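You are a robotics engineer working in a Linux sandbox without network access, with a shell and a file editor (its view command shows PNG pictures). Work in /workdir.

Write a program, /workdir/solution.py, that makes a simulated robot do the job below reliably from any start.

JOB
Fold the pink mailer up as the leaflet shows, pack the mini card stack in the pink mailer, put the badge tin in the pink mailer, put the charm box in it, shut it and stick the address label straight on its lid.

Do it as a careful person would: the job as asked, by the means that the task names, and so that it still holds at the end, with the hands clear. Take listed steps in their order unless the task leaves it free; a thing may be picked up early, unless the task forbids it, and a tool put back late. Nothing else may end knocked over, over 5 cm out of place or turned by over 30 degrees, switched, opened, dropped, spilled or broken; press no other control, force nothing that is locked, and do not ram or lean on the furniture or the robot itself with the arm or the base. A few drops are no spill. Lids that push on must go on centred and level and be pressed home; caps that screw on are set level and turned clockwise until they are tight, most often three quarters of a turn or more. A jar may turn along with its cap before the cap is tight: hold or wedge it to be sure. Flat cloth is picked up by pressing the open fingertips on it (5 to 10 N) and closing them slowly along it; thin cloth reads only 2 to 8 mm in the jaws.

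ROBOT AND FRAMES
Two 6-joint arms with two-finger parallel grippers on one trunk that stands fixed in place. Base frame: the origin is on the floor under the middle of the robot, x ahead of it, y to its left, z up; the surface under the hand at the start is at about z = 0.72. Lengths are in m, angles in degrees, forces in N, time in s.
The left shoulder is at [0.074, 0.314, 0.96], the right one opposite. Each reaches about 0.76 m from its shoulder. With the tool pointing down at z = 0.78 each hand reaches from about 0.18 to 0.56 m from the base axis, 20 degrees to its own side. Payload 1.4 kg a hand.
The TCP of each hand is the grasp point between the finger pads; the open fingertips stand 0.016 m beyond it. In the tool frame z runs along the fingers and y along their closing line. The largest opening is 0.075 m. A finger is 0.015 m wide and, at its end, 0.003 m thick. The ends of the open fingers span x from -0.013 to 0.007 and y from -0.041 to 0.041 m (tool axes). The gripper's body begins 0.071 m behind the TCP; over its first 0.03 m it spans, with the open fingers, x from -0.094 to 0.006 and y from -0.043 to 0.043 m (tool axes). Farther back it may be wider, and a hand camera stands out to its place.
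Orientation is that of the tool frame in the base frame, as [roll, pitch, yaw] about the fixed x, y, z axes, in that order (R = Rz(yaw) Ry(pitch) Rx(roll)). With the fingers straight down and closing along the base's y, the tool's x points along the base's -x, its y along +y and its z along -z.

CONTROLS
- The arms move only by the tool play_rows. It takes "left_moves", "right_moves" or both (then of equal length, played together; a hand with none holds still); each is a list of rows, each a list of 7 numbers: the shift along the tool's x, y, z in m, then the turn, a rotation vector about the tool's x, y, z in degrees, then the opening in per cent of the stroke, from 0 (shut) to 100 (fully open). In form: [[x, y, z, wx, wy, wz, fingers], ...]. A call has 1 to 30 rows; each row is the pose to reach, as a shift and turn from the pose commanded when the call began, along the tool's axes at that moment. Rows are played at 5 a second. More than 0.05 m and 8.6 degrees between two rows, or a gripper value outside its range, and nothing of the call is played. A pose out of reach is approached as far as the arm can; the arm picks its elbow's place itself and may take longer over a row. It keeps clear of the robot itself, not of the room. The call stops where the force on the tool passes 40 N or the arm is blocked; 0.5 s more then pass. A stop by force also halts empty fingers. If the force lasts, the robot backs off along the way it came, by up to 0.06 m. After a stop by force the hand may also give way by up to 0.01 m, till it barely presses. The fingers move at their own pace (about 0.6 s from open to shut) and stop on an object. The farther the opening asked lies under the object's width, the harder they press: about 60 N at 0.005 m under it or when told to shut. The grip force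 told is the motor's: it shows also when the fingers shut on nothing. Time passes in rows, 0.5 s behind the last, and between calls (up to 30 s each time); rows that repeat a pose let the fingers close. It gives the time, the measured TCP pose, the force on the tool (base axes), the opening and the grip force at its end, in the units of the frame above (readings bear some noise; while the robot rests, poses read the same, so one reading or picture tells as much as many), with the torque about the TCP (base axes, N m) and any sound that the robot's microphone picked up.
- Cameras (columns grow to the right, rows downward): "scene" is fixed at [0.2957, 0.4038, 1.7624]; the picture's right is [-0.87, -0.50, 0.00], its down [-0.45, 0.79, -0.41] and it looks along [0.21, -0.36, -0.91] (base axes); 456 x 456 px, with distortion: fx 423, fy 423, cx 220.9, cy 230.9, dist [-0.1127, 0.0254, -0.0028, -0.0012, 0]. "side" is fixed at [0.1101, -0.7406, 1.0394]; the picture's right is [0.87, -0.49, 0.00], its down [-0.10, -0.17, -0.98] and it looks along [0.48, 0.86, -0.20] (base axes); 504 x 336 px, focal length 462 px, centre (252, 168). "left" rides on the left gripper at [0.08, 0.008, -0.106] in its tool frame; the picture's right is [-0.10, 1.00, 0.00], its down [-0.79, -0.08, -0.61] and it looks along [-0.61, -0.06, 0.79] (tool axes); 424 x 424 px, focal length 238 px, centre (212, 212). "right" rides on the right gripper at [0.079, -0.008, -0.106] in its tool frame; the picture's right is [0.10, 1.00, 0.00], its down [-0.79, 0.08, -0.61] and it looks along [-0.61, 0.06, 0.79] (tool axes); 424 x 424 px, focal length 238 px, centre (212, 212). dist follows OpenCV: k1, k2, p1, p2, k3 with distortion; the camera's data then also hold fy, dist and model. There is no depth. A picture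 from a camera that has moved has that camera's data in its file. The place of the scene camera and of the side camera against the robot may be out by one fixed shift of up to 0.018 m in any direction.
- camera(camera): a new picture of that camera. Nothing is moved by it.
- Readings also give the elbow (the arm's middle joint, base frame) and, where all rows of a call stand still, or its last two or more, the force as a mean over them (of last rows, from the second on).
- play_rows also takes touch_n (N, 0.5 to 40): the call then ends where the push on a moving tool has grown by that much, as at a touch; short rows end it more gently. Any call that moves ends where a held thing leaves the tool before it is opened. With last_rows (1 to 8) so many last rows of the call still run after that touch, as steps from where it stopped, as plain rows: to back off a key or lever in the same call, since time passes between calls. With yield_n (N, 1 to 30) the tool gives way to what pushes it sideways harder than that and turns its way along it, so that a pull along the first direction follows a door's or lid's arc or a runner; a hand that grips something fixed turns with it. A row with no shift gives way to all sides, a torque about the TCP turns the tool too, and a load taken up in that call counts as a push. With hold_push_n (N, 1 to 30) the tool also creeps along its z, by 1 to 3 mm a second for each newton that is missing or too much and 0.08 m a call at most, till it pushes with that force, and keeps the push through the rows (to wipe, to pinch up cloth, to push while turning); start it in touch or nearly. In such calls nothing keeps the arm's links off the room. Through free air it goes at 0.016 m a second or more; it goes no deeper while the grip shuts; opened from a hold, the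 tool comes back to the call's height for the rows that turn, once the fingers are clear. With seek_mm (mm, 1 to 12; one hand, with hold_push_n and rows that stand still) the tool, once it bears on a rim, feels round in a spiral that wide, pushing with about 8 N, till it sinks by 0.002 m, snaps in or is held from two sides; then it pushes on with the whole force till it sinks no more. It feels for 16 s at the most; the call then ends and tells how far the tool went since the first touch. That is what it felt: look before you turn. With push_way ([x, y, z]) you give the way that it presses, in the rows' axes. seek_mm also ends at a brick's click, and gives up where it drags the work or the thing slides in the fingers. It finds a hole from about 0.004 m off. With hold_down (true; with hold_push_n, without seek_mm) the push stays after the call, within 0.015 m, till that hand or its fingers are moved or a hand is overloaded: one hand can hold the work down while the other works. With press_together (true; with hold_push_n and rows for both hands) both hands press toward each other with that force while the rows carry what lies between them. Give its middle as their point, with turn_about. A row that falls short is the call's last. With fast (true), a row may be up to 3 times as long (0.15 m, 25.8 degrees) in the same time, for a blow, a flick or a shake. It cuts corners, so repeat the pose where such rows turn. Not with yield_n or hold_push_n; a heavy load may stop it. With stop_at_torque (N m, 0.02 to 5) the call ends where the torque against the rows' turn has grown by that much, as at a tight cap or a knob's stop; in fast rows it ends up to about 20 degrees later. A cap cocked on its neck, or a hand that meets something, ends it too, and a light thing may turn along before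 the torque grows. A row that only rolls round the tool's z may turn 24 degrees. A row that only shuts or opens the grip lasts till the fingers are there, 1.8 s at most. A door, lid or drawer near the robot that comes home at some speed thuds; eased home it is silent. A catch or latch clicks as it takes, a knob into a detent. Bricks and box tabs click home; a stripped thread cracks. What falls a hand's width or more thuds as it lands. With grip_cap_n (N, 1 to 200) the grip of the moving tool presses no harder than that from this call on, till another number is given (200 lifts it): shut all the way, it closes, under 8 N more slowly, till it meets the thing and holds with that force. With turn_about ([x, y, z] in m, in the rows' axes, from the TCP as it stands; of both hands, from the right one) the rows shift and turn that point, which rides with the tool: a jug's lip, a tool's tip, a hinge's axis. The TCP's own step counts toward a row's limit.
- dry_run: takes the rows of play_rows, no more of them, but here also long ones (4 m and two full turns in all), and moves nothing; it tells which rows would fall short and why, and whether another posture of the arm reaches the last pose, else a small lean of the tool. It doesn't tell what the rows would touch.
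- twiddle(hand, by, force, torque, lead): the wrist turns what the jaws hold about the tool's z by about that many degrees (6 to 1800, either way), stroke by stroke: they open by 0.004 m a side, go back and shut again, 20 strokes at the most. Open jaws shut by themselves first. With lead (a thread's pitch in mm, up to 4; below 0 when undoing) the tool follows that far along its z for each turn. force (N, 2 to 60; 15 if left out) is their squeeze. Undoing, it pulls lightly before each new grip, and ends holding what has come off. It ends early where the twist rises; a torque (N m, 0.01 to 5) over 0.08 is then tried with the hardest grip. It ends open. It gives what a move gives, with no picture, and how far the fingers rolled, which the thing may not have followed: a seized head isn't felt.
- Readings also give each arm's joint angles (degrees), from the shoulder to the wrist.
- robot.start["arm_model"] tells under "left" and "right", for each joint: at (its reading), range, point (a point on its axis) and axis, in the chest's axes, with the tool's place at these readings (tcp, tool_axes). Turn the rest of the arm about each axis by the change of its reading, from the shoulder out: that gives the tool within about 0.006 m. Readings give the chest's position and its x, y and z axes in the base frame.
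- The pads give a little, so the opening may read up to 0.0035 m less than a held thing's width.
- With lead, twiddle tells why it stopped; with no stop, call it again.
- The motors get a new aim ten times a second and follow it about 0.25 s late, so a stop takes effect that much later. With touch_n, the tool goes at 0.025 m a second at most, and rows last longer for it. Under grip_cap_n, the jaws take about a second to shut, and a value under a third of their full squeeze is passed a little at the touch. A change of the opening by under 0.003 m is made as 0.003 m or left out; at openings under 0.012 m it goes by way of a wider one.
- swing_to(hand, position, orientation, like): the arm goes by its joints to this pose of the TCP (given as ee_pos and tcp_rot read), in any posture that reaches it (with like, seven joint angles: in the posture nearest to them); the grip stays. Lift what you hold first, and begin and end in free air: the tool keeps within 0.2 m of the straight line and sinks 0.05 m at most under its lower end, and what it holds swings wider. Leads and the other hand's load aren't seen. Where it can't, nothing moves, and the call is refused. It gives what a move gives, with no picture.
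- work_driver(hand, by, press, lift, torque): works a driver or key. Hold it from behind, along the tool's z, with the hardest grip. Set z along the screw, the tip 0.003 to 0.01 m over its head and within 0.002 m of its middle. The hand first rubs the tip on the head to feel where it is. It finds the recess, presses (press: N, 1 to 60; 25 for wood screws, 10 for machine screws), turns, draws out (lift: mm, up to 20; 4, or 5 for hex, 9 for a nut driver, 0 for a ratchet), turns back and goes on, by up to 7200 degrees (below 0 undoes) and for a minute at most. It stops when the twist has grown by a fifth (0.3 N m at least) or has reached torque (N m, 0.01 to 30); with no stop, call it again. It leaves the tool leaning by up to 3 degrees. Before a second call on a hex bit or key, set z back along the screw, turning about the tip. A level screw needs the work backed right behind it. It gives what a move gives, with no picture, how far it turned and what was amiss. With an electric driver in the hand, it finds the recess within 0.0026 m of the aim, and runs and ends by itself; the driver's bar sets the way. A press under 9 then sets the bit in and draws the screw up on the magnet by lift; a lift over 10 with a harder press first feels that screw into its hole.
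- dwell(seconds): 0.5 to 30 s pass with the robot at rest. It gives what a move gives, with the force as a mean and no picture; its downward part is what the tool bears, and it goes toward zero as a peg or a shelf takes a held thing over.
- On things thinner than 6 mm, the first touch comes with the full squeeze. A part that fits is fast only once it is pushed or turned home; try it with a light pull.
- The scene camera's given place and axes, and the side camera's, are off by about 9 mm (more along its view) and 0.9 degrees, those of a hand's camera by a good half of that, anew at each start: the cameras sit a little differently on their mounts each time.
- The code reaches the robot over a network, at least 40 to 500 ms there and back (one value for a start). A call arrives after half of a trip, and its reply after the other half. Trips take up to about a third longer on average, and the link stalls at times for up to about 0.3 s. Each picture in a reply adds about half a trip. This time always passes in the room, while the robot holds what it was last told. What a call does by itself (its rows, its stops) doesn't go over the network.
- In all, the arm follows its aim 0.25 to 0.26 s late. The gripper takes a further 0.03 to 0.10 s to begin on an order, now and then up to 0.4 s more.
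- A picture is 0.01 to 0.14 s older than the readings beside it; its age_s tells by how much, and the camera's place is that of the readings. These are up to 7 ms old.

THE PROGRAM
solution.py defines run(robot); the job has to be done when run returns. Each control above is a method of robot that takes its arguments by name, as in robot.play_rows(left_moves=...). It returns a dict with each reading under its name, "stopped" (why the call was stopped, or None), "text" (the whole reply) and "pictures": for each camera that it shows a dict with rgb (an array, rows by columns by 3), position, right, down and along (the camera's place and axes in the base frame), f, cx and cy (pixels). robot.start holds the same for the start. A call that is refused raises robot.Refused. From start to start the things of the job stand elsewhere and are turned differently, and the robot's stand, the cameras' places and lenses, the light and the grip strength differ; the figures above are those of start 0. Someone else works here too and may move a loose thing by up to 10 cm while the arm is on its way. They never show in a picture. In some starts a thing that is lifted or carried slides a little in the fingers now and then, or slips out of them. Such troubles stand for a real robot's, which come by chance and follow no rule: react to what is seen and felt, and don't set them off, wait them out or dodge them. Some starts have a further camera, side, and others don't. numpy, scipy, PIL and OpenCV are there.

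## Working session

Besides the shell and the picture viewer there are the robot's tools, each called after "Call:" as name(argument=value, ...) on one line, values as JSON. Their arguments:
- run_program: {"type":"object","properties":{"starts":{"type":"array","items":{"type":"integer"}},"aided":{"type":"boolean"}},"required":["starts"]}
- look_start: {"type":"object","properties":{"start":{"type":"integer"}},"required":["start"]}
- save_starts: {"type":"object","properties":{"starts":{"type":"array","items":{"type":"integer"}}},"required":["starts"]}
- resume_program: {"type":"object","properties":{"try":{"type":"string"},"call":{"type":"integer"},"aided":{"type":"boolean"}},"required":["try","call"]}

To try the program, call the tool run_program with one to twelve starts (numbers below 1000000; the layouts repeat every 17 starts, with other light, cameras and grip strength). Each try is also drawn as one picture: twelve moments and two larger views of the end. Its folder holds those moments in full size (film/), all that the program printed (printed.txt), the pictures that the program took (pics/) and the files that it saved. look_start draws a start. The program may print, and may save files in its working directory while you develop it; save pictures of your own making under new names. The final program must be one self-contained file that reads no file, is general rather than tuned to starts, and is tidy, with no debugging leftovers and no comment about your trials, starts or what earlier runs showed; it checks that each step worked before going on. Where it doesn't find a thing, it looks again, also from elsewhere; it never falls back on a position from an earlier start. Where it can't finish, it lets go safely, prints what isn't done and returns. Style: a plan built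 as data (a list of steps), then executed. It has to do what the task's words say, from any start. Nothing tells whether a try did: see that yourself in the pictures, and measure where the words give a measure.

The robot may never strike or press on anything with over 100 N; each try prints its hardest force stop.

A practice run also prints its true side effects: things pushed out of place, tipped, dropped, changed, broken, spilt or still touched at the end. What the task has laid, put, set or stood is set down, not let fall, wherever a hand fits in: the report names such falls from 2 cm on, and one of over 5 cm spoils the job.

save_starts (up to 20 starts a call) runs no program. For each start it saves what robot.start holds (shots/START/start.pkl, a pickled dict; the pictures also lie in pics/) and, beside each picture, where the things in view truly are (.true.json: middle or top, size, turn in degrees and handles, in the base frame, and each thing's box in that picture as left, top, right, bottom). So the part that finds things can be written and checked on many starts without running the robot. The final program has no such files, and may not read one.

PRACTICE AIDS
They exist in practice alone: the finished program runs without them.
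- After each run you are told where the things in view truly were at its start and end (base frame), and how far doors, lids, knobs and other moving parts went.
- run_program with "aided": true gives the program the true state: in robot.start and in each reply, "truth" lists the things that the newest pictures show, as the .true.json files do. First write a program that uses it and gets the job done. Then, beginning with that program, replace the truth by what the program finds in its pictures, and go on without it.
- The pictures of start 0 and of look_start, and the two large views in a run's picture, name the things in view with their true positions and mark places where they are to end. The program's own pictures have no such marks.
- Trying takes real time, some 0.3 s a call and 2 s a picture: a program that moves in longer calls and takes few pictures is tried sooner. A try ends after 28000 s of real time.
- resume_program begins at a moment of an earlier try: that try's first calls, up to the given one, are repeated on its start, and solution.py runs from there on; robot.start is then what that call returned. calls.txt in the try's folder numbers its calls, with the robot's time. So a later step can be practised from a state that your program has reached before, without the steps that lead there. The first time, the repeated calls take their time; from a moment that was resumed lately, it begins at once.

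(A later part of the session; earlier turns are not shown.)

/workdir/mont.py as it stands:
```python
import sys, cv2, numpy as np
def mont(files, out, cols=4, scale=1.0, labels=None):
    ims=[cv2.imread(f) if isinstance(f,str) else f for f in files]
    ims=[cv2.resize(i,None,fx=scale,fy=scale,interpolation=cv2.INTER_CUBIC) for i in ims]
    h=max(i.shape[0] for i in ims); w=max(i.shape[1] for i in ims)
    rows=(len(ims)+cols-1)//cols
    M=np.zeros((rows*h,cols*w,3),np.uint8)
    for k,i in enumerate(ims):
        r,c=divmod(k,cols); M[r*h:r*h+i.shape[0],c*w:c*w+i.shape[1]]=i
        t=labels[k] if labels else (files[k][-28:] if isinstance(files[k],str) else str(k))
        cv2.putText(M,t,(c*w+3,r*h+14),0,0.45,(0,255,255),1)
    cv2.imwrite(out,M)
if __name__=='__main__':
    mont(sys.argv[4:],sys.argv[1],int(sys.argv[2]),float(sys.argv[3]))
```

View /workdir/runs/002_start0/film.png

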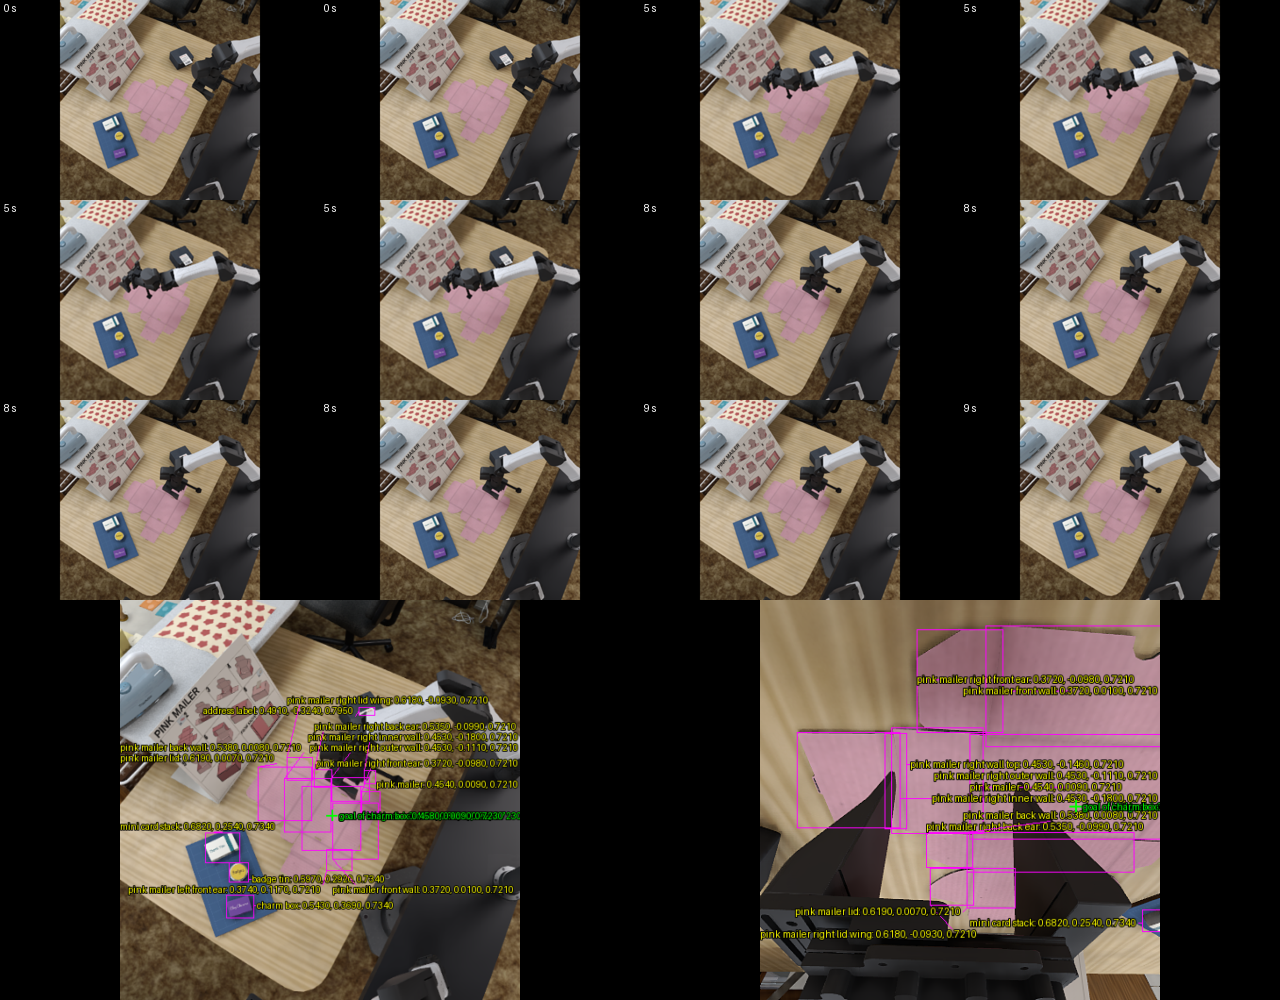

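```bash
cd /workdir; python3 mont.py v/a.png 2 2 runs/002_start0/pics/0{04,06,09,12}_right.png; cat runs/002_start0/pics/012_right.json
```

```text
{"position": [0.3405, -0.1078, 0.8838], "right": [-0.1051, 0.9944, -0.0054], "down": [0.786, 0.0864, 0.6122], "along": [0.6093, 0.0601, -0.7907], "f": 238.4, "cx": 212.0, "cy": 212.0, "age_s": 0.026}
```

View /workdir/v/a.png

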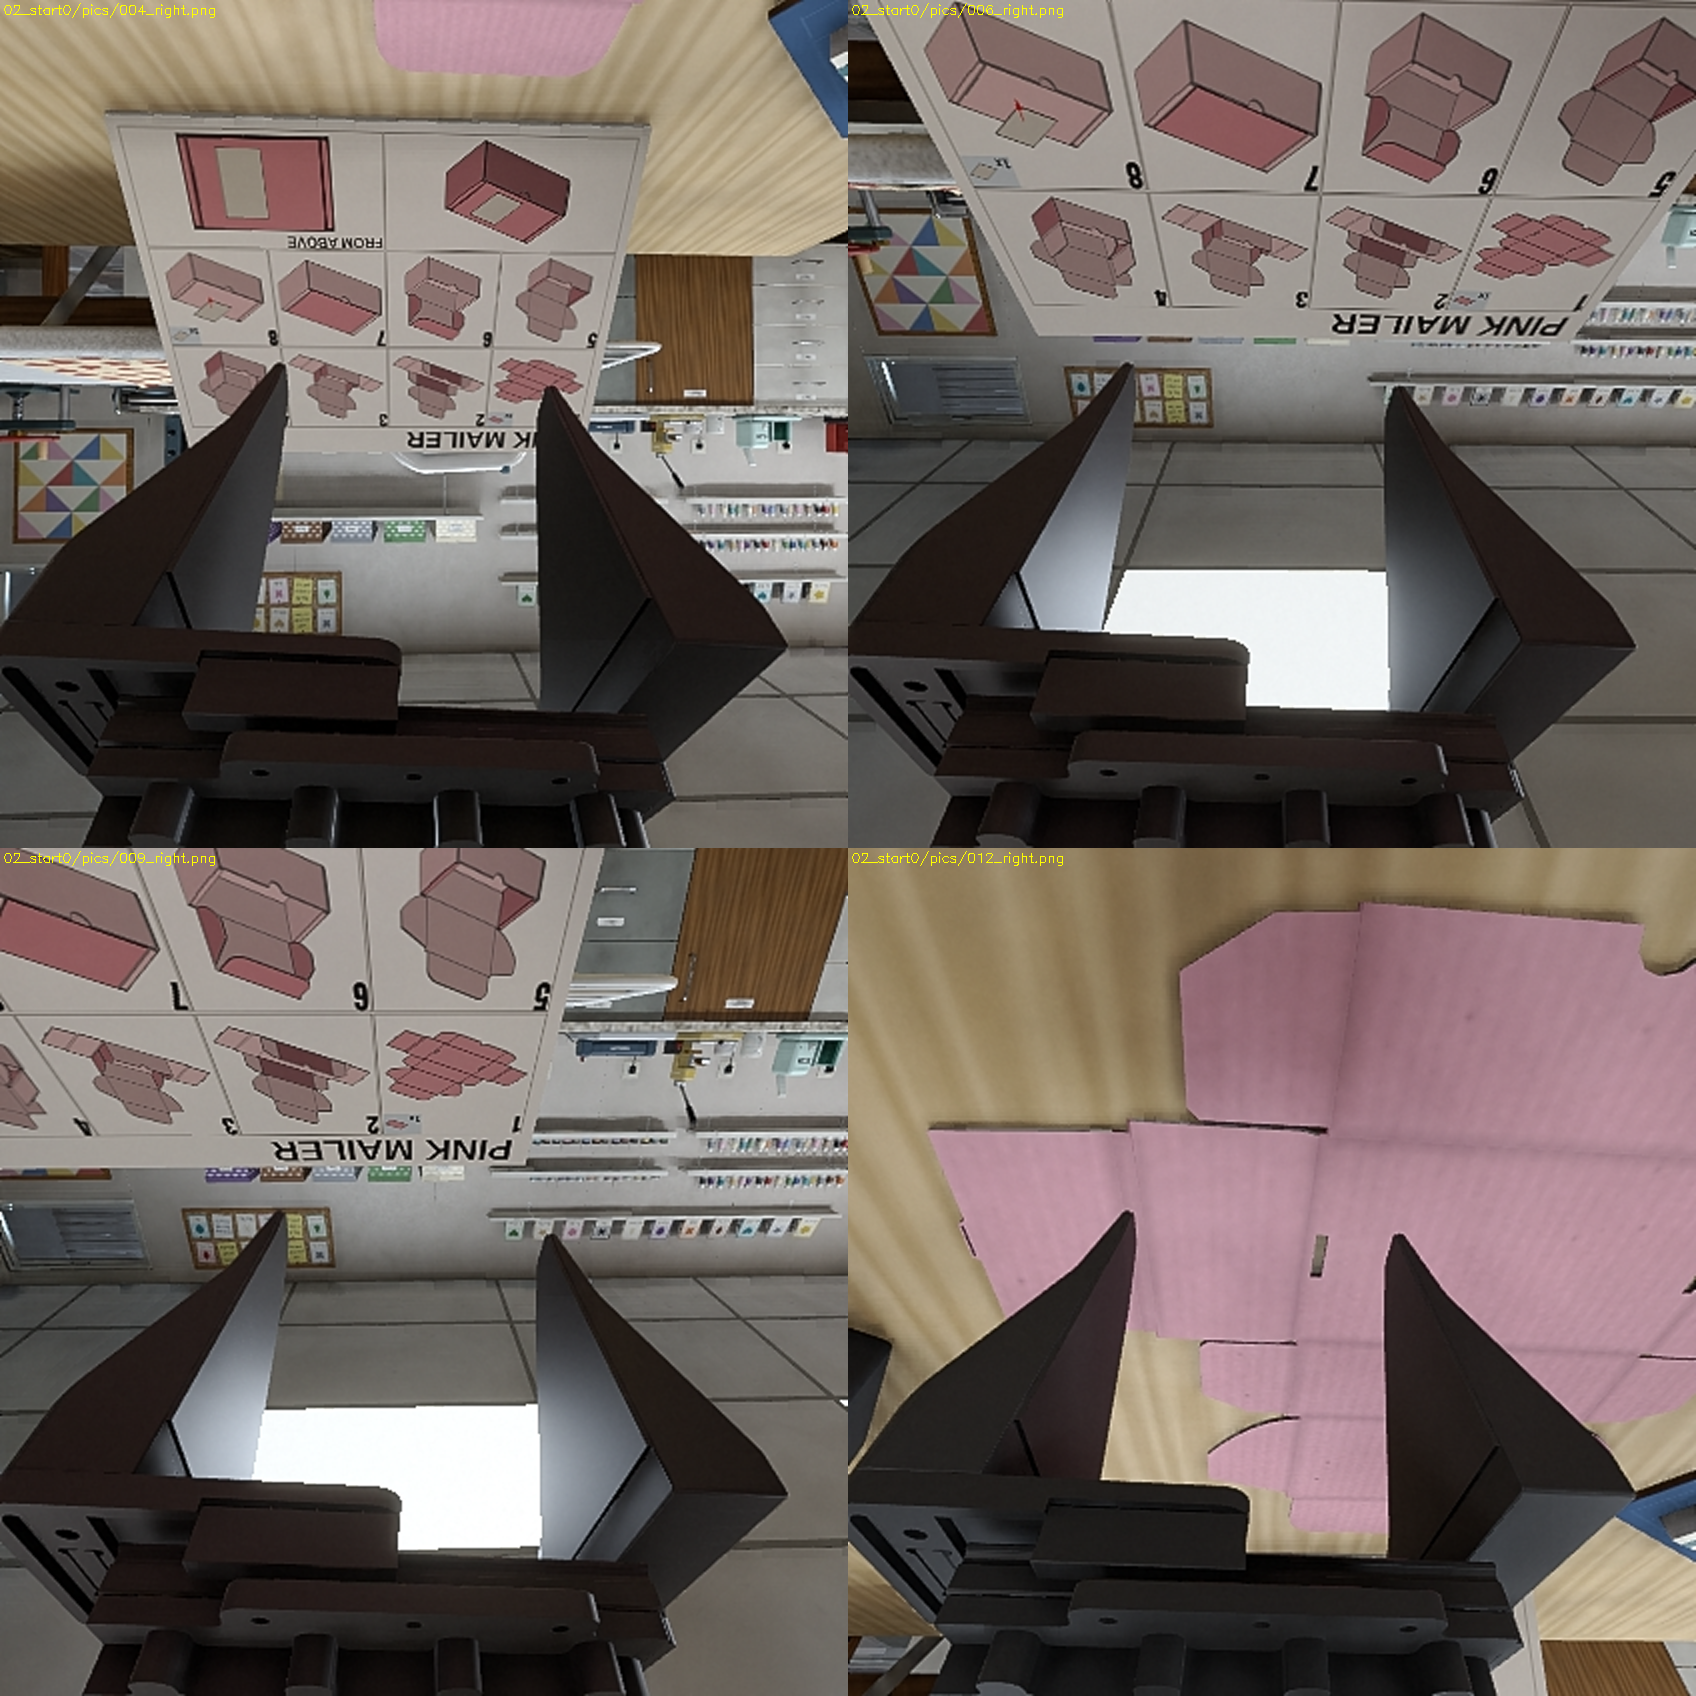

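```bash
mkdir -p /workdir/dev && cd /workdir/dev
cat > mk.py <<'E'
import sys,os
d=os.path.dirname(os.path.abspath(__file__))
open(d+'/../solution.py','w').write('\n\n'.join(open(os.path.join(d,f)).read() for f in sys.argv[1:]))
E
cat > lib0.py <<'E'
import numpy as np, pickle, time, cv2
from scipy.spatial.transform import Rotation as Rot
np.set_printoptions(precision=4, suppress=True, linewidth=200)
def R_of(rpy): return Rot.from_euler('xyz',rpy,degrees=True).as_matrix()
def rpy_of(R): return Rot.from_matrix(R).as_euler('xyz',degrees=True).tolist()
def rot(ax,a): return Rot.from_euler(ax,a,degrees=True).as_matrix()
def rv(R): return np.degrees(Rot.from_matrix(R).as_rotvec())
def fromrv(v): return Rot.from_rotvec(np.radians(v)).as_matrix()
DOWN=R_of([180,0,180])
A=lambda *a: np.array(a,float)
class Bot:
    def __init__(s,robot):
        s.r=robot; s.last=robot.start; s.log=[]; s.n=0
        s.cmd={h:(np.array(s.last[h+'_ee_pos']),R_of(s.last[h+'_tcp_rot'])) for h in('left','right')}
        s.g={h:min(100,s.last[h+'_grip_width']/0.00075) for h in('left','right')}
        s.truth={}; s.upd(robot.start)
    def upd(s,r):
        for t in r.get('truth') or []: s.truth[t['name'].replace('pink mailer ','')]=t
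    def call(s,name,**k):
        r=getattr(s.r,name)(**k); s.n+=1
        if 'time_s' in r: s.last=r
        s.upd(r)
        s.log.append((name,k,{a:b for a,b in r.items() if a!='text'},{h:s.cmd[h] for h in s.cmd}))
        return r
    def save(s): pickle.dump(s.log,open('log.pkl','wb'))
    def pos(s,h): return np.array(s.last[h+'_ee_pos'])
    def R(s,h): return R_of(s.last[h+'_tcp_rot'])
    def F(s,h): return np.array(s.last[h+'_contact_force'])
    def swing(s,h,p,R,**k):
        r=s.call('swing_to',hand=h,position=[float(x) for x in p],orientation=rpy_of(R),**k); s.cmd[h]=(np.array(p,float),R); return r
    def pic(s,c): return s.call('camera',camera=c)['pictures'][c]
    def rows(s,h,poses):
        p0,R0=s.cmd[h]
        return [[*map(float,R0.T@(p-p0)),*map(float,rv(R0.T@R)),float(g)] for p,R,g in poses]
    def line(s,h,p=None,R=None,g=None,step=0.02,astep=6,n=None,hold=0):
        p0,R0=s.cmd[h]; p=p0 if p is None else np.array(p,float); R=R0 if R is None else R; g=s.g[h] if g is None else g
        w=rv(R0.T@R)
        n=n or max(1,int(np.ceil(max(np.linalg.norm(p-p0)/step,np.linalg.norm(w)/astep))))
        return [(p0+(p-p0)*k/n,R0@fromrv(w*k/n),g) for k in range(1,n+1)]+[(p,R,g)]*hold
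    def play(s,**k):
        P={h:k.pop(h) for h in('left','right') if h in k}
        n=max(len(v) for v in P.values())
        for h in P: P[h]=P[h]+[P[h][-1]]*(n-len(P[h]))
        for i in range(0,n,30):
            r=s.call('play_rows',**{h+'_moves':s.rows(h,P[h][i:i+30]) for h in P},**k)
            for h in P:
                e=P[h][i:i+30][-1]; s.cmd[h]=(e[0],e[1]); s.g[h]=e[2]
            if r['stopped']:
                print('   STOP',r['stopped'])
                for h in P: s.cmd[h]=(s.pos(h),s.R(h))
                break
        return r
    def go(s,h,p=None,R=None,g=None,step=0.02,astep=6,n=None,hold=0,**k):
        return s.play(**{h:s.line(h,p,R,g,step,astep,n,hold)},**k)
    def by(s,h,d,**k): return s.go(h,s.cmd[h][0]+np.array(d),**k)
    def show(s,h,tag=''):
        print(f"#{s.n} t={s.last['time_s']} {tag} {h[0]} p",s.pos(h),'err',np.round(1000*(s.pos(h)-s.cmd[h][0]),1),'rerr',np.round(rv(s.R(h)@s.cmd[h][1].T),1),'F',s.F(h),'w',s.last[h+'_grip_width'])
    def angles(s,tag=''):
        m=s.truth['pink mailer']
        print('   ',tag,'mailer',m['centre'],m['yaw'],m['tilt'],{''.join(w[0] for w in n.split()):t['now'] for n,t in s.truth.items() if 'now' in t and abs(t['now'])>0.9})
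E
cat > e1.py <<'E'
def run(robot):
    b=Bot(robot); h='right'; t0=time.time()
    b.swing(h,A(0.40,-0.25,0.80),DOWN); b.show(h,'swing')
    for ax in range(3):
        for sg in (1,1,1,1,1,-1,-1,-1,-1,-1,-1,-1,-1,1,1,1):
            d=np.zeros(3); d[ax]=sg*0.002
            b.by(h,d,hold=1); b.show(h,f'ax{ax} {sg}')
    print('real',time.time()-t0)
    b.go(h,A(0.40,-0.27,0.76),g=0,hold=2); b.show(h,'low')
    for i in range(16):
        b.by(h,(0,0,-0.003),hold=2); b.show(h,'down')
    print(b.last['text'])
    b.pic('right'); b.pic('side')
    for i in range(8):
        b.by(h,(0,0,0.003),hold=2); b.show(h,'up')
    b.go(h,A(0.40,-0.27,0.76),hold=2); b.show(h,'low')
    r=b.by(h,(0,0,-0.05),step=0.003,touch_n=3); b.show(h,'touch'); print(r['text'])
    b.by(h,(0,0,0),hold=2); b.show(h,'still')
    b.by(h,(0,0,0.03),hold=2); b.show(h,'up30')
    r=b.by(h,(0,0,-0.05),step=0.003,touch_n=6); b.show(h,'touch')
    r=b.by(h,(0,0,0),hold=8,hold_push_n=8); b.show(h,'push'); print(r['text'])
    b.by(h,(0,0,0.03),hold=2); b.show(h,'up30')
    print('real',time.time()-t0)
    b.save()
E
python3 mk.py lib0.py e1.py
```

```text
(no output)
```

Call:
run_program(starts=[0])

```text
start 0: the program ran to its end; ended at 101 s after 83 calls; force stops 0; side effects: none; picture: runs/003_start0/film.png
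truly, at the start (base frame, m): pink mailer middle [0.454, 0.009, 0.721], turned -91.0 degrees; mini card stack middle [0.682, 0.254, 0.734], turned -122.0 degrees; pink mailer inside top [0.458, 0.009, 0.723], turned -91.0 degrees; badge tin middle [0.597, 0.292, 0.734], turned -136.0 degrees; charm box middle [0.543, 0.369, 0.734], turned -131.0 degrees; address label middle [0.491, -0.324, 0.795], turned -122.0 degrees; pink mailer right front ear middle [0.372, -0.098, 0.721], turned to -0.0 degrees (shut 90.0, open 0.0); pink mailer front wall middle [0.372, 0.01, 0.721], turned to 0.0 degrees (shut 90.0, open 0.0); pink mailer right outer wall middle [0.453, -0.111, 0.721], turned to -0.0 degrees (shut 90.0, open 0.0); pink mailer left front ear middle [0.374, 0.117, 0.721], turned to -0.0 degrees (shut 90.0, open 0.0); pink mailer right wall top middle [0.453, -0.146, 0.721], turned to -0.0 degrees (shut 90.0, open 0.0); pink mailer right inner wall middle [0.453, -0.18, 0.721], turned to -0.0 degrees (shut 90.0, open 0.0); pink mailer left outer wall middle [0.455, 0.129, 0.721], turned to -0.0 degrees (shut 90.0, open 0.0); pink mailer right back ear middle [0.535, -0.099, 0.721], turned to 0.0 degrees (shut 90.0, open 0.0); pink mailer back wall middle [0.538, 0.008, 0.721], turned to -0.0 degrees (shut 90.0, open 0.0); pink mailer left wall top middle [0.456, 0.164, 0.721], turned to -0.0 degrees (shut 90.0, open 0.0)
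truly, at the end (base frame, m): pink mailer middle [0.454, 0.009, 0.721], turned -91.0 degrees; mini card stack middle [0.682, 0.254, 0.734], turned -122.0 degrees; pink mailer inside top [0.458, 0.009, 0.723], turned -91.0 degrees; badge tin middle [0.597, 0.292, 0.734], turned -136.0 degrees; charm box middle [0.543, 0.369, 0.734], turned -131.0 degrees; address label middle [0.451, -0.298, 0.72], turned -120.0 degrees; pink mailer right inner wall middle [0.453, -0.18, 0.721], turned to -0.0 degrees (shut 90.0, open 0.0); pink mailer right wall top middle [0.453, -0.146, 0.721], turned to -0.0 degrees (shut 90.0, open 0.0); label feeder middle [0.528, -0.347, 0.757], turned -122.0 degrees; pink mailer right outer wall middle [0.453, -0.111, 0.721], turned to -0.0 degrees (shut 90.0, open 0.0); pink mailer right front ear middle [0.372, -0.098, 0.721], turned to -0.0 degrees (shut 90.0, open 0.0); pink mailer right back ear middle [0.535, -0.099, 0.721], turned to 0.0 degrees (shut 90.0, open 0.0); pink mailer front wall middle [0.372, 0.01, 0.721], turned to 0.0 degrees (shut 90.0, open 0.0); pink mailer right lid wing middle [0.618, -0.093, 0.721], turned to 0.0 degrees (shut 90.0, open 0.0); pink mailer back wall middle [0.538, 0.008, 0.721], turned to -0.0 degrees (shut 90.0, open 0.0); pink mailer lid middle [0.619, 0.007, 0.721], turned to -0.0 degrees (shut 90.0, open 0.0)
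truly, parts that move: pink mailer right front ear turns from 90 (shut) to 0 (open) degrees: -0 at the start, -0 to -0 on the way, -0 at the end; pink mailer front wall turns from 90 (shut) to 0 (open) degrees: 0 at the start, 0 to 0 on the way, 0 at the end; pink mailer right outer wall turns from 90 (shut) to 0 (open) degrees: -0 at the start, -0 to -0 on the way, -0 at the end; pink mailer left front ear turns from 90 (shut) to 0 (open) degrees: -0 at the start, -0 to -0 on the way, -0 at the end; pink mailer right wall top turns from 90 (shut) to 0 (open) degrees: -0 at the start, -0 to -0 on the way, -0 at the end; pink mailer right inner wall turns from 90 (shut) to 0 (open) degrees: -0 at the start, -0 to -0 on the way, -0 at the end; pink mailer left outer wall turns from 90 (shut) to 0 (open) degrees: -0 at the start, -0 to -0 on the way, -0 at the end; pink mailer right back ear turns from 90 (shut) to 0 (open) degrees: 0 at the start, 0 to 0 on the way, 0 at the end
78 t=90.5 touch r p [ 0.4007 -0.2698  0.7503] err [0. 0. 0.] rerr [0. 0. 0.] F [ 3.1  0.7 -1.1] w 0.0
time_s: 90.5
left_ee_pos: [0.2863, 0.5659, 0.9369]
left_tcp_rot: [179.1, -0.2, -179.8]
left_contact_force: [0.2, -0.9, -0.2]
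left_wrist_torque: [0.02, 0.01, -0.02]
left_grip_width: 0.0749
left_finger_force: 0.1
left_joint angles: [-44.2, 23.7, 0.0, 85.7, 70.1, 90.8, -44.0]
left_elbow: [0.1499, 0.3878, 1.2019]
right_ee_pos: [0.4007, -0.2698, 0.7503]
right_tcp_rot: [-180.0, 0.2, 179.9]
right_contact_force: [3.1, 0.7, -1.1]
right_wrist_torque: [-0.02, -0.04, 0.01]
right_grip_width: 0.0
right_finger_force: 45.9
right_joint angles: [4.5, 41.7, 0.0, 103.3, 34.8, 90.0, 4.6]
right_elbow: [0.255, -0.285, 1.1568]
right joints allow a turn about the tool's z of: [110.0, -120.0]
chest position: [0.0, -0.0001, 0.96]
chest axes: [[1.0, 0.0, 0.0], [0.0, 1.0, 0.0], [0.0, 0.0, 1.0]]
stopped in row 6 (right hand): the force on the tool changed by as much as was asked; the commanded pose now lies on the row's line, as far along as the tool got
#79 t=91.9 still r p [ 0.4005 -0.2699  0.7503] err [-0.2 -0.1  0. ] rerr [0.  0.1 0. ] F [ 1.9  0.5 -1.1] w 0.0
#80 t=93.3 up30 r p [ 0.3955 -0.2703  0.7754] err [-5.2 -0.5 -4.9] rerr [-0.1  0.9  0. ] F [ 0.4  0.8 -1.2] w 0.0
#81 t=97.4 touch r p [ 0.4023 -0.27    0.7376] err [ 1.6 -0.2  7.3] rerr [-0.  -0.4 -0. ] F [0.5 1.1 2.3] w 0.0
#82 t=99.9 push r p [ 0.4018 -0.2697  0.7356] err [1.1 0.1 5.3] rerr [-0.  -0.3 -0. ] F [-2.  -0.3  9.7] w 0.0
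time_s: 99.9
left_ee_pos: [0.2863, 0.5659, 0.9369]
left_tcp_rot: [179.1, -0.2, -179.8]
left_contact_force: [0.3, 0.1, -0.2]
left_mean force: [0.11, 0.03, -0.08]
left_wrist_torque: [0.03, -0.01, -0.02]
left_grip_width: 0.0749
left_finger_force: 0.1
left_joint angles: [-44.2, 23.7, 0.0, 85.7, 70.1, 90.8, -44.0]
left_elbow: [0.1499, 0.3878, 1.2019]
right_ee_pos: [0.4018, -0.2697, 0.7356]
right_tcp_rot: [-180.0, 0.5, 179.9]
right_contact_force: [-2.0, -0.3, 9.7]
right_mean force: [-2.11, -0.07, 7.31]
right_wrist_torque: [0.03, -0.03, -0.01]
right_grip_width: 0.0
right_finger_force: 46.2
right_joint angles: [4.5, 43.8, 0.0, 103.7, 32.0, 90.1, 4.5]
right_elbow: [0.2622, -0.284, 1.151]
right joints allow a turn about the tool's z of: [110.0, -120.0]
chest position: [-0.0001, 0.0, 0.96]
chest axes: [[1.0, 0.0, 0.0001], [0.0, 1.0, -0.0001], [-0.0001, 0.0001, 1.0]]
#83 t=101.4 up30 r p [ 0.3984 -0.2704  0.7452] err [ -2.3  -0.6 -15.1] rerr [-0.1  0.4 -0. ] F [ 1.8  0.8 -1.3] w 0.0
real 201.42683601379395
```

```bash
cd /workdir; grep '^#' runs/003_start0/printed.txt | cut -c1-150; grep real runs/003_start0/printed.txt; ls runs/003_start0 runs/003_start0/pics; python3 mont.py v/a.png 2 2 runs/003_start0/pics/0[1-9]*.png
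```

```text
#1 t=1.2 swing r p [ 0.4052 -0.2484  0.8065] err [5.2 1.6 6.5] rerr [ 0.1 -1.3 -0.3] F [ 0.9 -0.6  1.2] w 0.0749
#2 t=2.3 ax0 1 r p [ 0.4033 -0.2499  0.8023] err [1.3 0.1 2.3] rerr [-0.  -0.5 -0.4] F [-1.1  0.6  0.4] w 0.0749
#3 t=3.4 ax0 1 r p [ 0.4032 -0.2499  0.8018] err [-0.8  0.1  1.8] rerr [-0.  -0.4 -0.4] F [-2.7  0.5  0.7] w 0.0749
#4 t=4.5 ax0 1 r p [ 0.4056 -0.2495  0.802 ] err [-0.4  0.5  2. ] rerr [-0.  -0.5 -0.4] F [-3.  -0.2 -0.2] w 0.0749
#5 t=5.6 ax0 1 r p [ 0.4078 -0.25    0.8014] err [-0.2  0.   1.4] rerr [-0.  -0.5 -0.3] F [-2.5 -0.1  0. ] w 0.0749
#6 t=6.7 ax0 1 r p [ 0.4098 -0.2503  0.8019] err [-0.2 -0.3  1.9] rerr [-0.  -0.5 -0.3] F [-1.2  0.4  0.5] w 0.0749
#7 t=7.8 ax0 -1 r p [ 0.4097 -0.2498  0.8019] err [1.7 0.2 1.9] rerr [-0.  -0.5 -0.3] F [-0.1  0.5  1.1] w 0.0749
#8 t=8.8 ax0 -1 r p [ 0.4086 -0.2498  0.8017] err [2.6 0.2 1.7] rerr [-0.  -0.4 -0.3] F [0.7 0.9 0.7] w 0.0749
#9 t=9.9 ax0 -1 r p [ 0.4043 -0.2501  0.7995] err [ 0.3 -0.1 -0.5] rerr [-0.1  0.3 -0.2] F [ 1.3 -0.7  0. ] w 0.0749
#10 t=11.0 ax0 -1 r p [ 0.4014 -0.2501  0.7975] err [-0.6 -0.1 -2.5] rerr [-0.2  0.6 -0.2] F [ 3.2  0.1 -0.8] w 0.0749
#11 t=12.1 ax0 -1 r p [ 0.3993 -0.2505  0.7974] err [-0.7 -0.5 -2.6] rerr [-0.2  0.7 -0.2] F [3.1 0.4 0. ] w 0.0749
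#12 t=13.2 ax0 -1 r p [ 0.3968 -0.2508  0.7974] err [-1.2 -0.8 -2.6] rerr [-0.2  0.7 -0.2] F [ 3.7  1.  -2. ] w 0.0749
#13 t=14.3 ax0 -1 r p [ 0.3948 -0.2507  0.7973] err [-1.2 -0.7 -2.7] rerr [-0.2  0.7 -0.2] F [ 2.2  0.7 -0.5] w 0.0749
#14 t=15.4 ax0 -1 r p [ 0.3928 -0.2507  0.7964] err [-1.2 -0.7 -3.6] rerr [-0.2  0.7 -0.1] F [ 3.   0.5 -1. ] w 0.0749
#15 t=16.5 ax0 1 r p [ 0.3929 -0.251   0.7964] err [-3.1 -1.  -3.6] rerr [-0.2  0.7 -0.2] F [ 0.5 -0.7 -0.5] w 0.0749
#16 t=17.6 ax0 1 r p [ 0.394 -0.251  0.797] err [-4. -1. -3.] rerr [-0.2  0.6 -0.2] F [-1.7  0.1  0. ] w 0.0749
#17 t=18.7 ax0 1 r p [ 0.3982 -0.2509  0.7987] err [-1.8 -0.9 -1.3] rerr [-0.1  0.  -0.2] F [-1.4 -0.1  0.1] w 0.0749
#18 t=19.8 ax1 1 r p [ 0.3999 -0.2498  0.7996] err [-0.1 -1.8 -0.4] rerr [-0.1 -0.2 -0.1] F [-3.2 -0.4  0.6] w 0.0749
#19 t=20.9 ax1 1 r p [ 0.3997 -0.2482  0.7996] err [-0.3 -2.2 -0.4] rerr [-0.1 -0.2 -0. ] F [-1.4 -0.4  1.4] w 0.0749
#20 t=21.9 ax1 1 r p [ 0.3996 -0.2466  0.7996] err [-0.4 -2.6 -0.4] rerr [ 0.  -0.2  0.1] F [-0.8 -1.4  0.9] w 0.0749
#21 t=23.0 ax1 1 r p [ 0.3991 -0.2447  0.7998] err [-0.9 -2.7 -0.2] rerr [-0.  -0.2  0. ] F [-0.5  0.6  0.8] w 0.0749
#22 t=24.1 ax1 1 r p [ 0.3991 -0.2434  0.7997] err [-0.9 -3.4 -0.3] rerr [ 0.  -0.2  0.1] F [-0.1  0.  -0.4] w 0.0749
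#23 t=25.2 ax1 -1 r p [ 0.3992 -0.2439  0.7997] err [-0.8 -1.9 -0.3] rerr [-0.  -0.2  0. ] F [-1.  -0.4 -0.5] w 0.0749
#24 t=26.3 ax1 -1 r p [ 0.3995 -0.2446  0.7998] err [-0.5 -0.6 -0.2] rerr [-0.  -0.2 -0.1] F [-0.6  0.3 -0.6] w 0.0749
#25 t=27.4 ax1 -1 r p [ 0.3996 -0.2452  0.7999] err [-0.4  0.8 -0.1] rerr [-0.  -0.2 -0.1] F [-1.2 -1.1  0.8] w 0.0749
#26 t=28.6 ax1 -1 r p [ 0.3998 -0.2473  0.8001] err [-0.2  0.7  0.1] rerr [-0.  -0.2 -0.2] F [-0.5  0.1  0. ] w 0.0749
#27 t=29.7 ax1 -1 r p [ 0.3999 -0.2494  0.7999] err [-0.1  0.6 -0.1] rerr [-0.1 -0.2 -0.2] F [-0.3  0.4 -0.2] w 0.0749
#28 t=30.8 ax1 -1 r p [ 0.4002 -0.2518  0.7999] err [ 0.2  0.2 -0.1] rerr [-0.1 -0.2 -0.2] F [ 0.4  0.5 -0.3] w 0.0749
#29 t=32.0 ax1 -1 r p [ 0.4004 -0.2529  0.7999] err [ 0.4  1.1 -0.1] rerr [-0.1 -0.2 -0.2] F [1.6 0.1 0.6] w 0.0749
#30 t=33.1 ax1 -1 r p [ 0.4006 -0.2544  0.8001] err [0.6 1.6 0.1] rerr [-0.1 -0.2 -0.2] F [ 0.7  0.5 -0.1] w 0.0749
#31 t=34.2 ax1 1 r p [ 0.4004 -0.2535  0.7998] err [ 0.4  0.5 -0.2] rerr [-0.1 -0.2 -0. ] F [ 1.2  0.7 -0.3] w 0.0749
#32 t=35.3 ax1 1 r p [ 0.4004 -0.2531  0.7998] err [ 0.4 -1.1 -0.2] rerr [-0.1 -0.2 -0. ] F [0.9 0.  0. ] w 0.0749
#33 t=36.4 ax1 1 r p [ 0.4002 -0.2516  0.8   ] err [ 0.2 -1.6  0. ] rerr [-0.1 -0.2  0.1] F [0.3 0.1 0.1] w 0.0749
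#34 t=37.5 ax2 1 r p [ 0.3993 -0.2518  0.8   ] err [-0.7 -1.8 -2. ] rerr [-0.1 -0.   0.1] F [-1.1 -0.6 -0.9] w 0.0749
#35 t=38.5 ax2 1 r p [ 0.3979 -0.2515  0.8004] err [-2.1 -1.5 -3.6] rerr [-0.1  0.4  0.1] F [-0.9 -0.1  0.3] w 0.0749
#36 t=39.6 ax2 1 r p [ 0.397  -0.2515  0.8009] err [-3.  -1.5 -5.1] rerr [-0.1  0.6  0.1] F [-0.7 -1.1 -1.3] w 0.0749
#37 t=40.8 ax2 1 r p [ 0.3956 -0.2518  0.8015] err [-4.4 -1.8 -6.5] rerr [-0.2  0.9  0.1] F [-0.7 -0.7 -2.2] w 0.0749
#38 t=41.9 ax2 1 r p [ 0.396  -0.2516  0.8034] err [-4.  -1.6 -6.6] rerr [-0.2  0.8  0.1] F [-0.4 -0.5 -0.8] w 0.0749
#39 t=43.0 ax2 -1 r p [ 0.3962 -0.2515  0.8034] err [-3.8 -1.5 -4.6] rerr [-0.2  0.7  0.1] F [ 0.  -0.8 -0.6] w 0.0749
#40 t=44.0 ax2 -1 r p [ 0.3963 -0.2514  0.8034] err [-3.7 -1.4 -2.6] rerr [-0.2  0.7  0.1] F [-1.  -1.  -0.6] w 0.0749
#41 t=45.1 ax2 -1 r p [ 0.397  -0.2515  0.8031] err [-3.  -1.5 -0.9] rerr [-0.1  0.4  0.1] F [-0.5 -0.2 -0.9] w 0.0749
#42 t=46.2 ax2 -1 r p [ 0.3977 -0.2514  0.8028] err [-2.3 -1.4  0.8] rerr [-0.1  0.3  0.1] F [0.4 0.5 0. ] w 0.0749
#43 t=47.3 ax2 -1 r p [ 0.3998 -0.2512  0.8024] err [-0.2 -1.2  2.4] rerr [-0.1 -0.1  0.1] F [ 0.2 -0.6 -0.1] w 0.0749
#44 t=48.6 ax2 -1 r p [ 0.4008 -0.2511  0.8021] err [ 0.8 -1.1  4.1] rerr [ 0.  -0.3  0.1] F [-0.9 -0.5  1.2] w 0.0749
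#45 t=49.7 ax2 -1 r p [ 0.4013 -0.2511  0.8005] err [ 1.3 -1.1  4.5] rerr [ 0.  -0.4  0.1] F [-1.3  0.3  0.7] w 0.0749
#46 t=50.8 ax2 -1 r p [ 0.4025 -0.2506  0.7995] err [ 2.5 -0.6  5.5] rerr [ 0.  -0.7  0.1] F [-0.2  0.2  0.8] w 0.0749
#47 t=51.9 ax2 1 r p [ 0.4025 -0.2507  0.7995] err [ 2.5 -0.7  3.5] rerr [ 0.  -0.7  0.1] F [-0.3 -0.5  1.7] w 0.0749
#48 t=53.0 ax2 1 r p [ 0.4023 -0.2507  0.7997] err [ 2.3 -0.7  1.7] rerr [ 0.  -0.7  0.1] F [ 0.2 -1.   0.3] w 0.0749
#49 t=54.1 ax2 1 r p [ 0.402  -0.2508  0.7996] err [ 2.  -0.8 -0.4] rerr [ 0.  -0.6  0.1] F [-0.2 -0.2  1. ] w 0.0749
#50 t=55.8 low r p [ 0.4033 -0.2691  0.7636] err [3.3 0.9 3.6] rerr [-0.  -0.6 -0.1] F [0.4 1.  1.3] w 0.0
#51 t=57.1 down r p [ 0.4026 -0.2691  0.7615] err [2.6 0.9 4.5] rerr [-0.  -0.5 -0.1] F [ 0.5 -0.4  1.1] w 0.0
#52 t=58.4 down r p [ 0.4031 -0.269   0.7585] err [3.1 1.  4.5] rerr [-0.  -0.6 -0.1] F [0.6 0.6 1.8] w 0.0
#53 t=59.6 down r p [ 0.4024 -0.2691  0.7552] err [2.4 0.9 4.2] rerr [-0.  -0.5 -0.1] F [0.9 0.3 1.1] w 0.0
#54 t=60.9 down r p [ 0.4026 -0.2692  0.752 ] err [2.6 0.8 4. ] rerr [-0.  -0.6 -0.1] F [0.6 0.9 0.6] w 0.0
#55 t=62.2 down r p [ 0.4018 -0.269   0.7491] err [1.8 1.  4.1] rerr [-0.  -0.5 -0.1] F [ 0.1 -0.6  1.4] w 0.0
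#56 t=63.5 down r p [ 0.4018 -0.2699  0.7454] err [1.8 0.1 3.4] rerr [-0.  -0.4 -0.1] F [-1.6  0.1  1.4] w 0.0
#57 t=64.7 down r p [ 0.4024 -0.2699  0.7437] err [2.4 0.1 4.7] rerr [-0.  -0.6 -0.1] F [-0.5 -0.5  1.4] w 0.0
#58 t=66.0 down r p [ 0.4022 -0.2698  0.7405] err [2.2 0.2 4.5] rerr [-0.  -0.4 -0.1] F [ 0.2 -0.5  0.2] w 0.0
#59 t=67.3 down r p [ 0.4014 -0.2703  0.7371] err [ 1.4 -0.3  4.1] rerr [-0.1 -0.2 -0.1] F [-0.5  0.7  2.1] w 0.0
#60 t=68.6 down r p [ 0.4015 -0.2703  0.737 ] err [ 1.5 -0.3  7. ] rerr [-0.  -0.2 -0.1] F [-0.3 -0.1  3.3] w 0.0
#61 t=69.9 down r p [ 0.4017 -0.2701  0.7368] err [ 1.7 -0.1  9.8] rerr [-0.  -0.3 -0.1] F [-1.6  0.1  4.2] w 0.0
#62 t=71.2 down r p [ 0.4019 -0.2697  0.7354] err [ 1.9  0.3 11.4] rerr [-0.  -0.3 -0. ] F [-1.9 -1.6  6.7] w 0.0
#63 t=72.5 down r p [ 0.4019 -0.2699  0.7353] err [ 1.9  0.1 14.3] rerr [-0.  -0.3 -0.1] F [-2.3 -0.6  8.4] w 0.0
#64 t=73.8 down r p [ 0.4019 -0.2699  0.7353] err [ 1.9  0.1 17.3] rerr [-0.  -0.3 -0.1] F [-2.8 -0.5 10.2] w 0.0
#65 t=75.1 down r p [ 0.4019 -0.2699  0.7352] err [ 1.9  0.1 20.2] rerr [-0.  -0.2 -0.1] F [-2.  -0.3 12.1] w 0.0
#66 t=76.4 down r p [ 0.4019 -0.2699  0.7351] err [ 1.9  0.1 23.1] rerr [-0.  -0.2 -0.1] F [-3.5  0.  13.1] w 0.0
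#69 t=78.2 up r p [ 0.4019 -0.2699  0.7352] err [ 1.9  0.1 20.2] rerr [-0.  -0.2 -0.1] F [-3.1  0.2 12.1] w 0.0
#70 t=79.5 up r p [ 0.4018 -0.2696  0.7352] err [ 1.8  0.4 17.2] rerr [-0.  -0.2 -0. ] F [-2.7 -0.5  9.9] w 0.0
#71 t=80.8 up r p [ 0.4019 -0.2696  0.7353] err [ 1.9  0.4 14.3] rerr [-0.  -0.2 -0. ] F [-1.  -0.5  9. ] w 0.0
#72 t=82.0 up r p [ 0.4019 -0.2697  0.7354] err [ 1.9  0.3 11.4] rerr [-0.  -0.2 -0. ] F [-1.1  0.3  7.5] w 0.0
#73 t=83.3 up r p [ 0.4019 -0.2698  0.7355] err [1.9 0.2 8.5] rerr [-0.  -0.2 -0.1] F [-1.   0.6  4.7] w 0.0
#74 t=84.6 up r p [ 0.4019 -0.2698  0.7355] err [1.9 0.2 5.5] rerr [-0.  -0.2 -0.1] F [-0.4  0.4  3.7] w 0.0
#75 t=85.9 up r p [ 0.4018 -0.2698  0.7356] err [1.8 0.2 2.6] rerr [-0.  -0.2 -0.1] F [ 1.3 -0.1  2. ] w 0.0
#76 t=87.2 up r p [ 0.4018 -0.2698  0.7357] err [ 1.8  0.2 -0.3] rerr [-0.  -0.2 -0.1] F [1.7 0.8 0.9] w 0.0
#77 t=88.7 low r p [ 0.3961 -0.2702  0.7543] err [-3.9 -0.2 -5.7] rerr [-0.1  0.9 -0.1] F [-0.6  0.4 -0.7] w 0.0
#78 t=90.5 touch r p [ 0.4007 -0.2698  0.7503] err [0. 0. 0.] rerr [0. 0. 0.] F [ 3.1  0.7 -1.1] w 0.0
#79 t=91.9 still r p [ 0.4005 -0.2699  0.7503] err [-0.2 -0.1  0. ] rerr [0.  0.1 0. ] F [ 1.9  0.5 -1.1] w 0.0
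#80 t=93.3 up30 r p [ 0.3955 -0.2703  0.7754] err [-5.2 -0.5 -4.9] rerr [-0.1  0.9  0. ] F [ 0.4  0.8 -1.2] w 0.0
#81 t=97.4 touch r p [ 0.4023 -0.27    0.7376] err [ 1.6 -0.2  7.3] rerr [-0.  -0.4 -0. ] F [0.5 1.1 2.3] w 0.0
#82 t=99.9 push r p [ 0.4018 -0.2697  0.7356] err [1.1 0.1 5.3] rerr [-0.  -0.3 -0. ] F [-2.  -0.3  9.7] w 0.0
#83 t=101.4 up30 r p [ 0.3984 -0.2704  0.7452] err [ -2.3  -0.6 -15.1] rerr [-0.1  0.4 -0. ] F [ 1.8  0.8 -1.3] w 0.0
real 94.59874153137207
real 201.42683601379395
runs/003_start0:
calls.txt
film
film.png
log.pkl
pics
printed.txt
solution.py

runs/003_start0/pics:
000_left.json
000_left.png
000_right.json
000_right.png
000_scene.json
000_scene.png
000_side.json
000_side.png
081_right.json
081_right.png
082_side.json
082_side.png
```

```bash
cd /workdir/dev
cat > kin.py <<'E'
class Chain:
    """Arm kinematics from robot.start['arm_model']."""
    def __init__(s, m, chest):
        k=[0,1,3,4,5,6]
        s.at=np.array(m['at'])[k]; s.lim=np.array(m['range'])[k]
        s.pt=np.array(m['point'])[k]+chest; s.ax=np.array(m['axis'])[k]; s.ax/=np.linalg.norm(s.ax,axis=1)[:,None]
        s.tcp=np.array(m['tcp'])+chest; s.R0=Rot.from_matrix(np.array(m['tool_axes']).T).as_matrix()
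        s.K=np.array([[[0,-a[2],a[1]],[a[2],0,-a[0]],[-a[1],a[0],0]] for a in s.ax]); s.K2=s.K@s.K
    def fk(s,q,full=False):
        R=np.eye(3); t=np.zeros(3); P=[];W=[]
        d=np.radians(q-s.at)
        for i in range(6):
            P.append(R@s.pt[i]+t); W.append(R@s.ax[i])
            Ri=np.eye(3)+np.sin(d[i])*s.K[i]+(1-np.cos(d[i]))*s.K2[i]
            t=t+R@(s.pt[i]-Ri@s.pt[i]); R=R@Ri
        p=R@s.tcp+t; Rt=R@s.R0
        if not full: return p,Rt
        P=np.array(P);W=np.array(W)
        return p,Rt,np.vstack([np.cross(W,p-P).T,W.T]),P
    def ik(s,p,R,q=None,margin=0,it=60):
        if q is None:
            d=p-s.pt[0]; az=np.degrees(np.arctan2(d[1],d[0]))
            q=np.array([az*s.ax[0][2],40,80,40,90,0.])
        q=np.array(q,float)
        for _ in range(it):
            pc,Rc,J,_p=s.fk(q,True)
            e=np.r_[p-pc,0.2*Rot.from_matrix(R@Rc.T).as_rotvec()]; J[3:]*=0.2
            if np.linalg.norm(e)<1e-4: break
            dq=np.degrees(np.linalg.solve(J.T@J+1e-4*np.eye(6),J.T@e))
            q=np.clip(q+dq*min(1,25/np.abs(dq).max()),s.lim[:,0]+margin,s.lim[:,1]-margin)
        return q,np.linalg.norm(e)
def toolR(fin, lean=0, side=0):
    """Tool down, fin pointing to azimuth `fin`; lean>0 tips the fingers toward the fin's azimuth; side>0 tips them to the left of it."""
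    return rot('z',fin)@rot('x',side)@rot('y',-lean)@DOWN
E
cat > t1.py <<'E'
exec(open('lib0.py').read()); exec(open('kin.py').read())
st=pickle.load(open('../shots/0/start.pkl','rb'))
C={h:Chain(st['arm_model'][h],np.array(st['chest position'])) for h in('left','right')}
log=pickle.load(open('../runs/003_start0/log.pkl','rb'))
for n,k,r,c in log[::12]:
    if 'time_s' in r:
        q=np.array(r['right_joint angles'])[[0,1,3,4,5,6]]; p,R=C['right'].fk(q); print(q,1000*(p-r['right_ee_pos']),rv(R@R_of(r['right_tcp_rot']).T))
c=C['right']; print(c.fk(A(0,0,90,0,90,0),True))
for fin in (0,60,90,118):
  for lean,side in ((0,0),(20,0),(40,0),(60,0),(-20,0),(0,-20),(0,-40),(0,-60)):
    ok=[r for r in np.arange(0.1,0.8,0.01) if c.ik(A(0.06+r,-0.3,0.737),toolR(fin,lean,side),margin=2)[1]<1e-3]
    print(fin,lean,side,(round(min(ok),2),round(max(ok),2)) if ok else None)
E
python3 t1.py
```

```text
[ 7.6 34.7 99.8 44.1 90.   7.8] [0.3363 0.3592 0.314 ] [ 0.0885 -0.088   0.0934]
[  7.4  35.6 101.3  43.9  90.1   7.6] [-0.3872 -0.4611 -0.2246] [-0.0059  0.0792 -0.007 ]
[  8.1  35.5 100.6  43.8  90.1   8.3] [-0.5638 -0.5945 -0.3028] [-0.0855  0.0862 -0.1066]
[  7.3  35.4 100.5  45.   90.1   7.2] [ 0.0938 -0.0992 -0.0986] [-0.0132 -0.0203 -0.007 ]
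[  7.3  35.5 100.5  43.5  90.1   7.2] [-0.3452 -0.3358  0.0748] [-0.0379  0.0908 -0.007 ]
[  4.5  43.8 103.4  32.5  90.1   4.5] [ 0.2793  0.0143 -0.2419] [-0.0774 -0.0075  0.0932]
[  4.5  44.  103.3  32.5  90.    4.5] [-0.002 -0.001  0.18 ] [ 0.0145 -0.      0.0937]
(array([ 0.5653, -0.3002,  1.2401]), array([[ 0.    ,  0.0001,  1.    ],
       [ 0.0001,  1.    , -0.0001],
       [-1.    ,  0.0001,  0.    ]]), array([[ 0.0001,  0.2801,  0.016 , -0.044 , -0.    ,  0.    ],
       [ 0.5053, -0.    , -0.    ,  0.    , -0.1663,  0.044 ],
       [-0.    , -0.4854, -0.4854, -0.2403, -0.    , -0.    ],
       [ 0.    ,  0.    ,  0.    ,  0.    , -0.    ,  1.    ],
       [ 0.    ,  1.    ,  1.    ,  1.    ,  0.0001, -0.    ],
       [ 1.    ,  0.    ,  0.    ,  0.    , -1.    ,  0.    ]]), array([[ 0.06  , -0.3001,  0.9191],
       [ 0.0799, -0.3001,  0.96  ],
       [ 0.08  , -0.3001,  1.2241],
       [ 0.325 , -0.3001,  1.284 ],
       [ 0.399 , -0.3002,  1.3236],
       [ 0.4343, -0.3001,  1.2841]]))
0 0 0 (np.float64(0.1), np.float64(0.49))
0 20 0 (np.float64(0.16), np.float64(0.57))
0 40 0 (np.float64(0.24), np.float64(0.65))
0 60 0 (np.float64(0.35), np.float64(0.71))
0 -20 0 (np.float64(0.1), np.float64(0.4))
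0 0 -20 (np.float64(0.1), np.float64(0.48))
0 0 -40 (np.float64(0.1), np.float64(0.46))
0 0 -60 (np.float64(0.1), np.float64(0.42))
60 0 0 (np.float64(0.1), np.float64(0.51))
60 20 0 (np.float64(0.13), np.float64(0.55))
60 40 0 (np.float64(0.13), np.float64(0.59))
60 60 0 (np.float64(0.18), np.float64(0.62))
60 -20 0 (np.float64(0.1), np.float64(0.46))
60 0 -20 (np.float64(0.14), np.float64(0.58))
60 0 -40 (np.float64(0.16), np.float64(0.64))
60 0 -60 (np.float64(0.1), np.float64(0.67))
90 0 0 (np.float64(0.11), np.float64(0.53))
90 20 0 (np.float64(0.11), np.float64(0.53))
90 40 0 (np.float64(0.2), np.float64(0.52))
90 60 0 None
90 -20 0 (np.float64(0.1), np.float64(0.52))
90 0 -20 (np.float64(0.19), np.float64(0.61))
90 0 -40 (np.float64(0.26), np.float64(0.68))
90 0 -60 (np.float64(0.1), np.float64(0.73))
118 0 0 (np.float64(0.13), np.float64(0.55))
118 20 0 None
118 40 0 None
118 60 0 None
118 -20 0 (np.float64(0.1), np.float64(0.58))
118 0 -20 (np.float64(0.21), np.float64(0.63))
118 0 -40 (np.float64(0.27), np.float64(0.69))
118 0 -60 (np.float64(0.38), np.float64(0.73))
```

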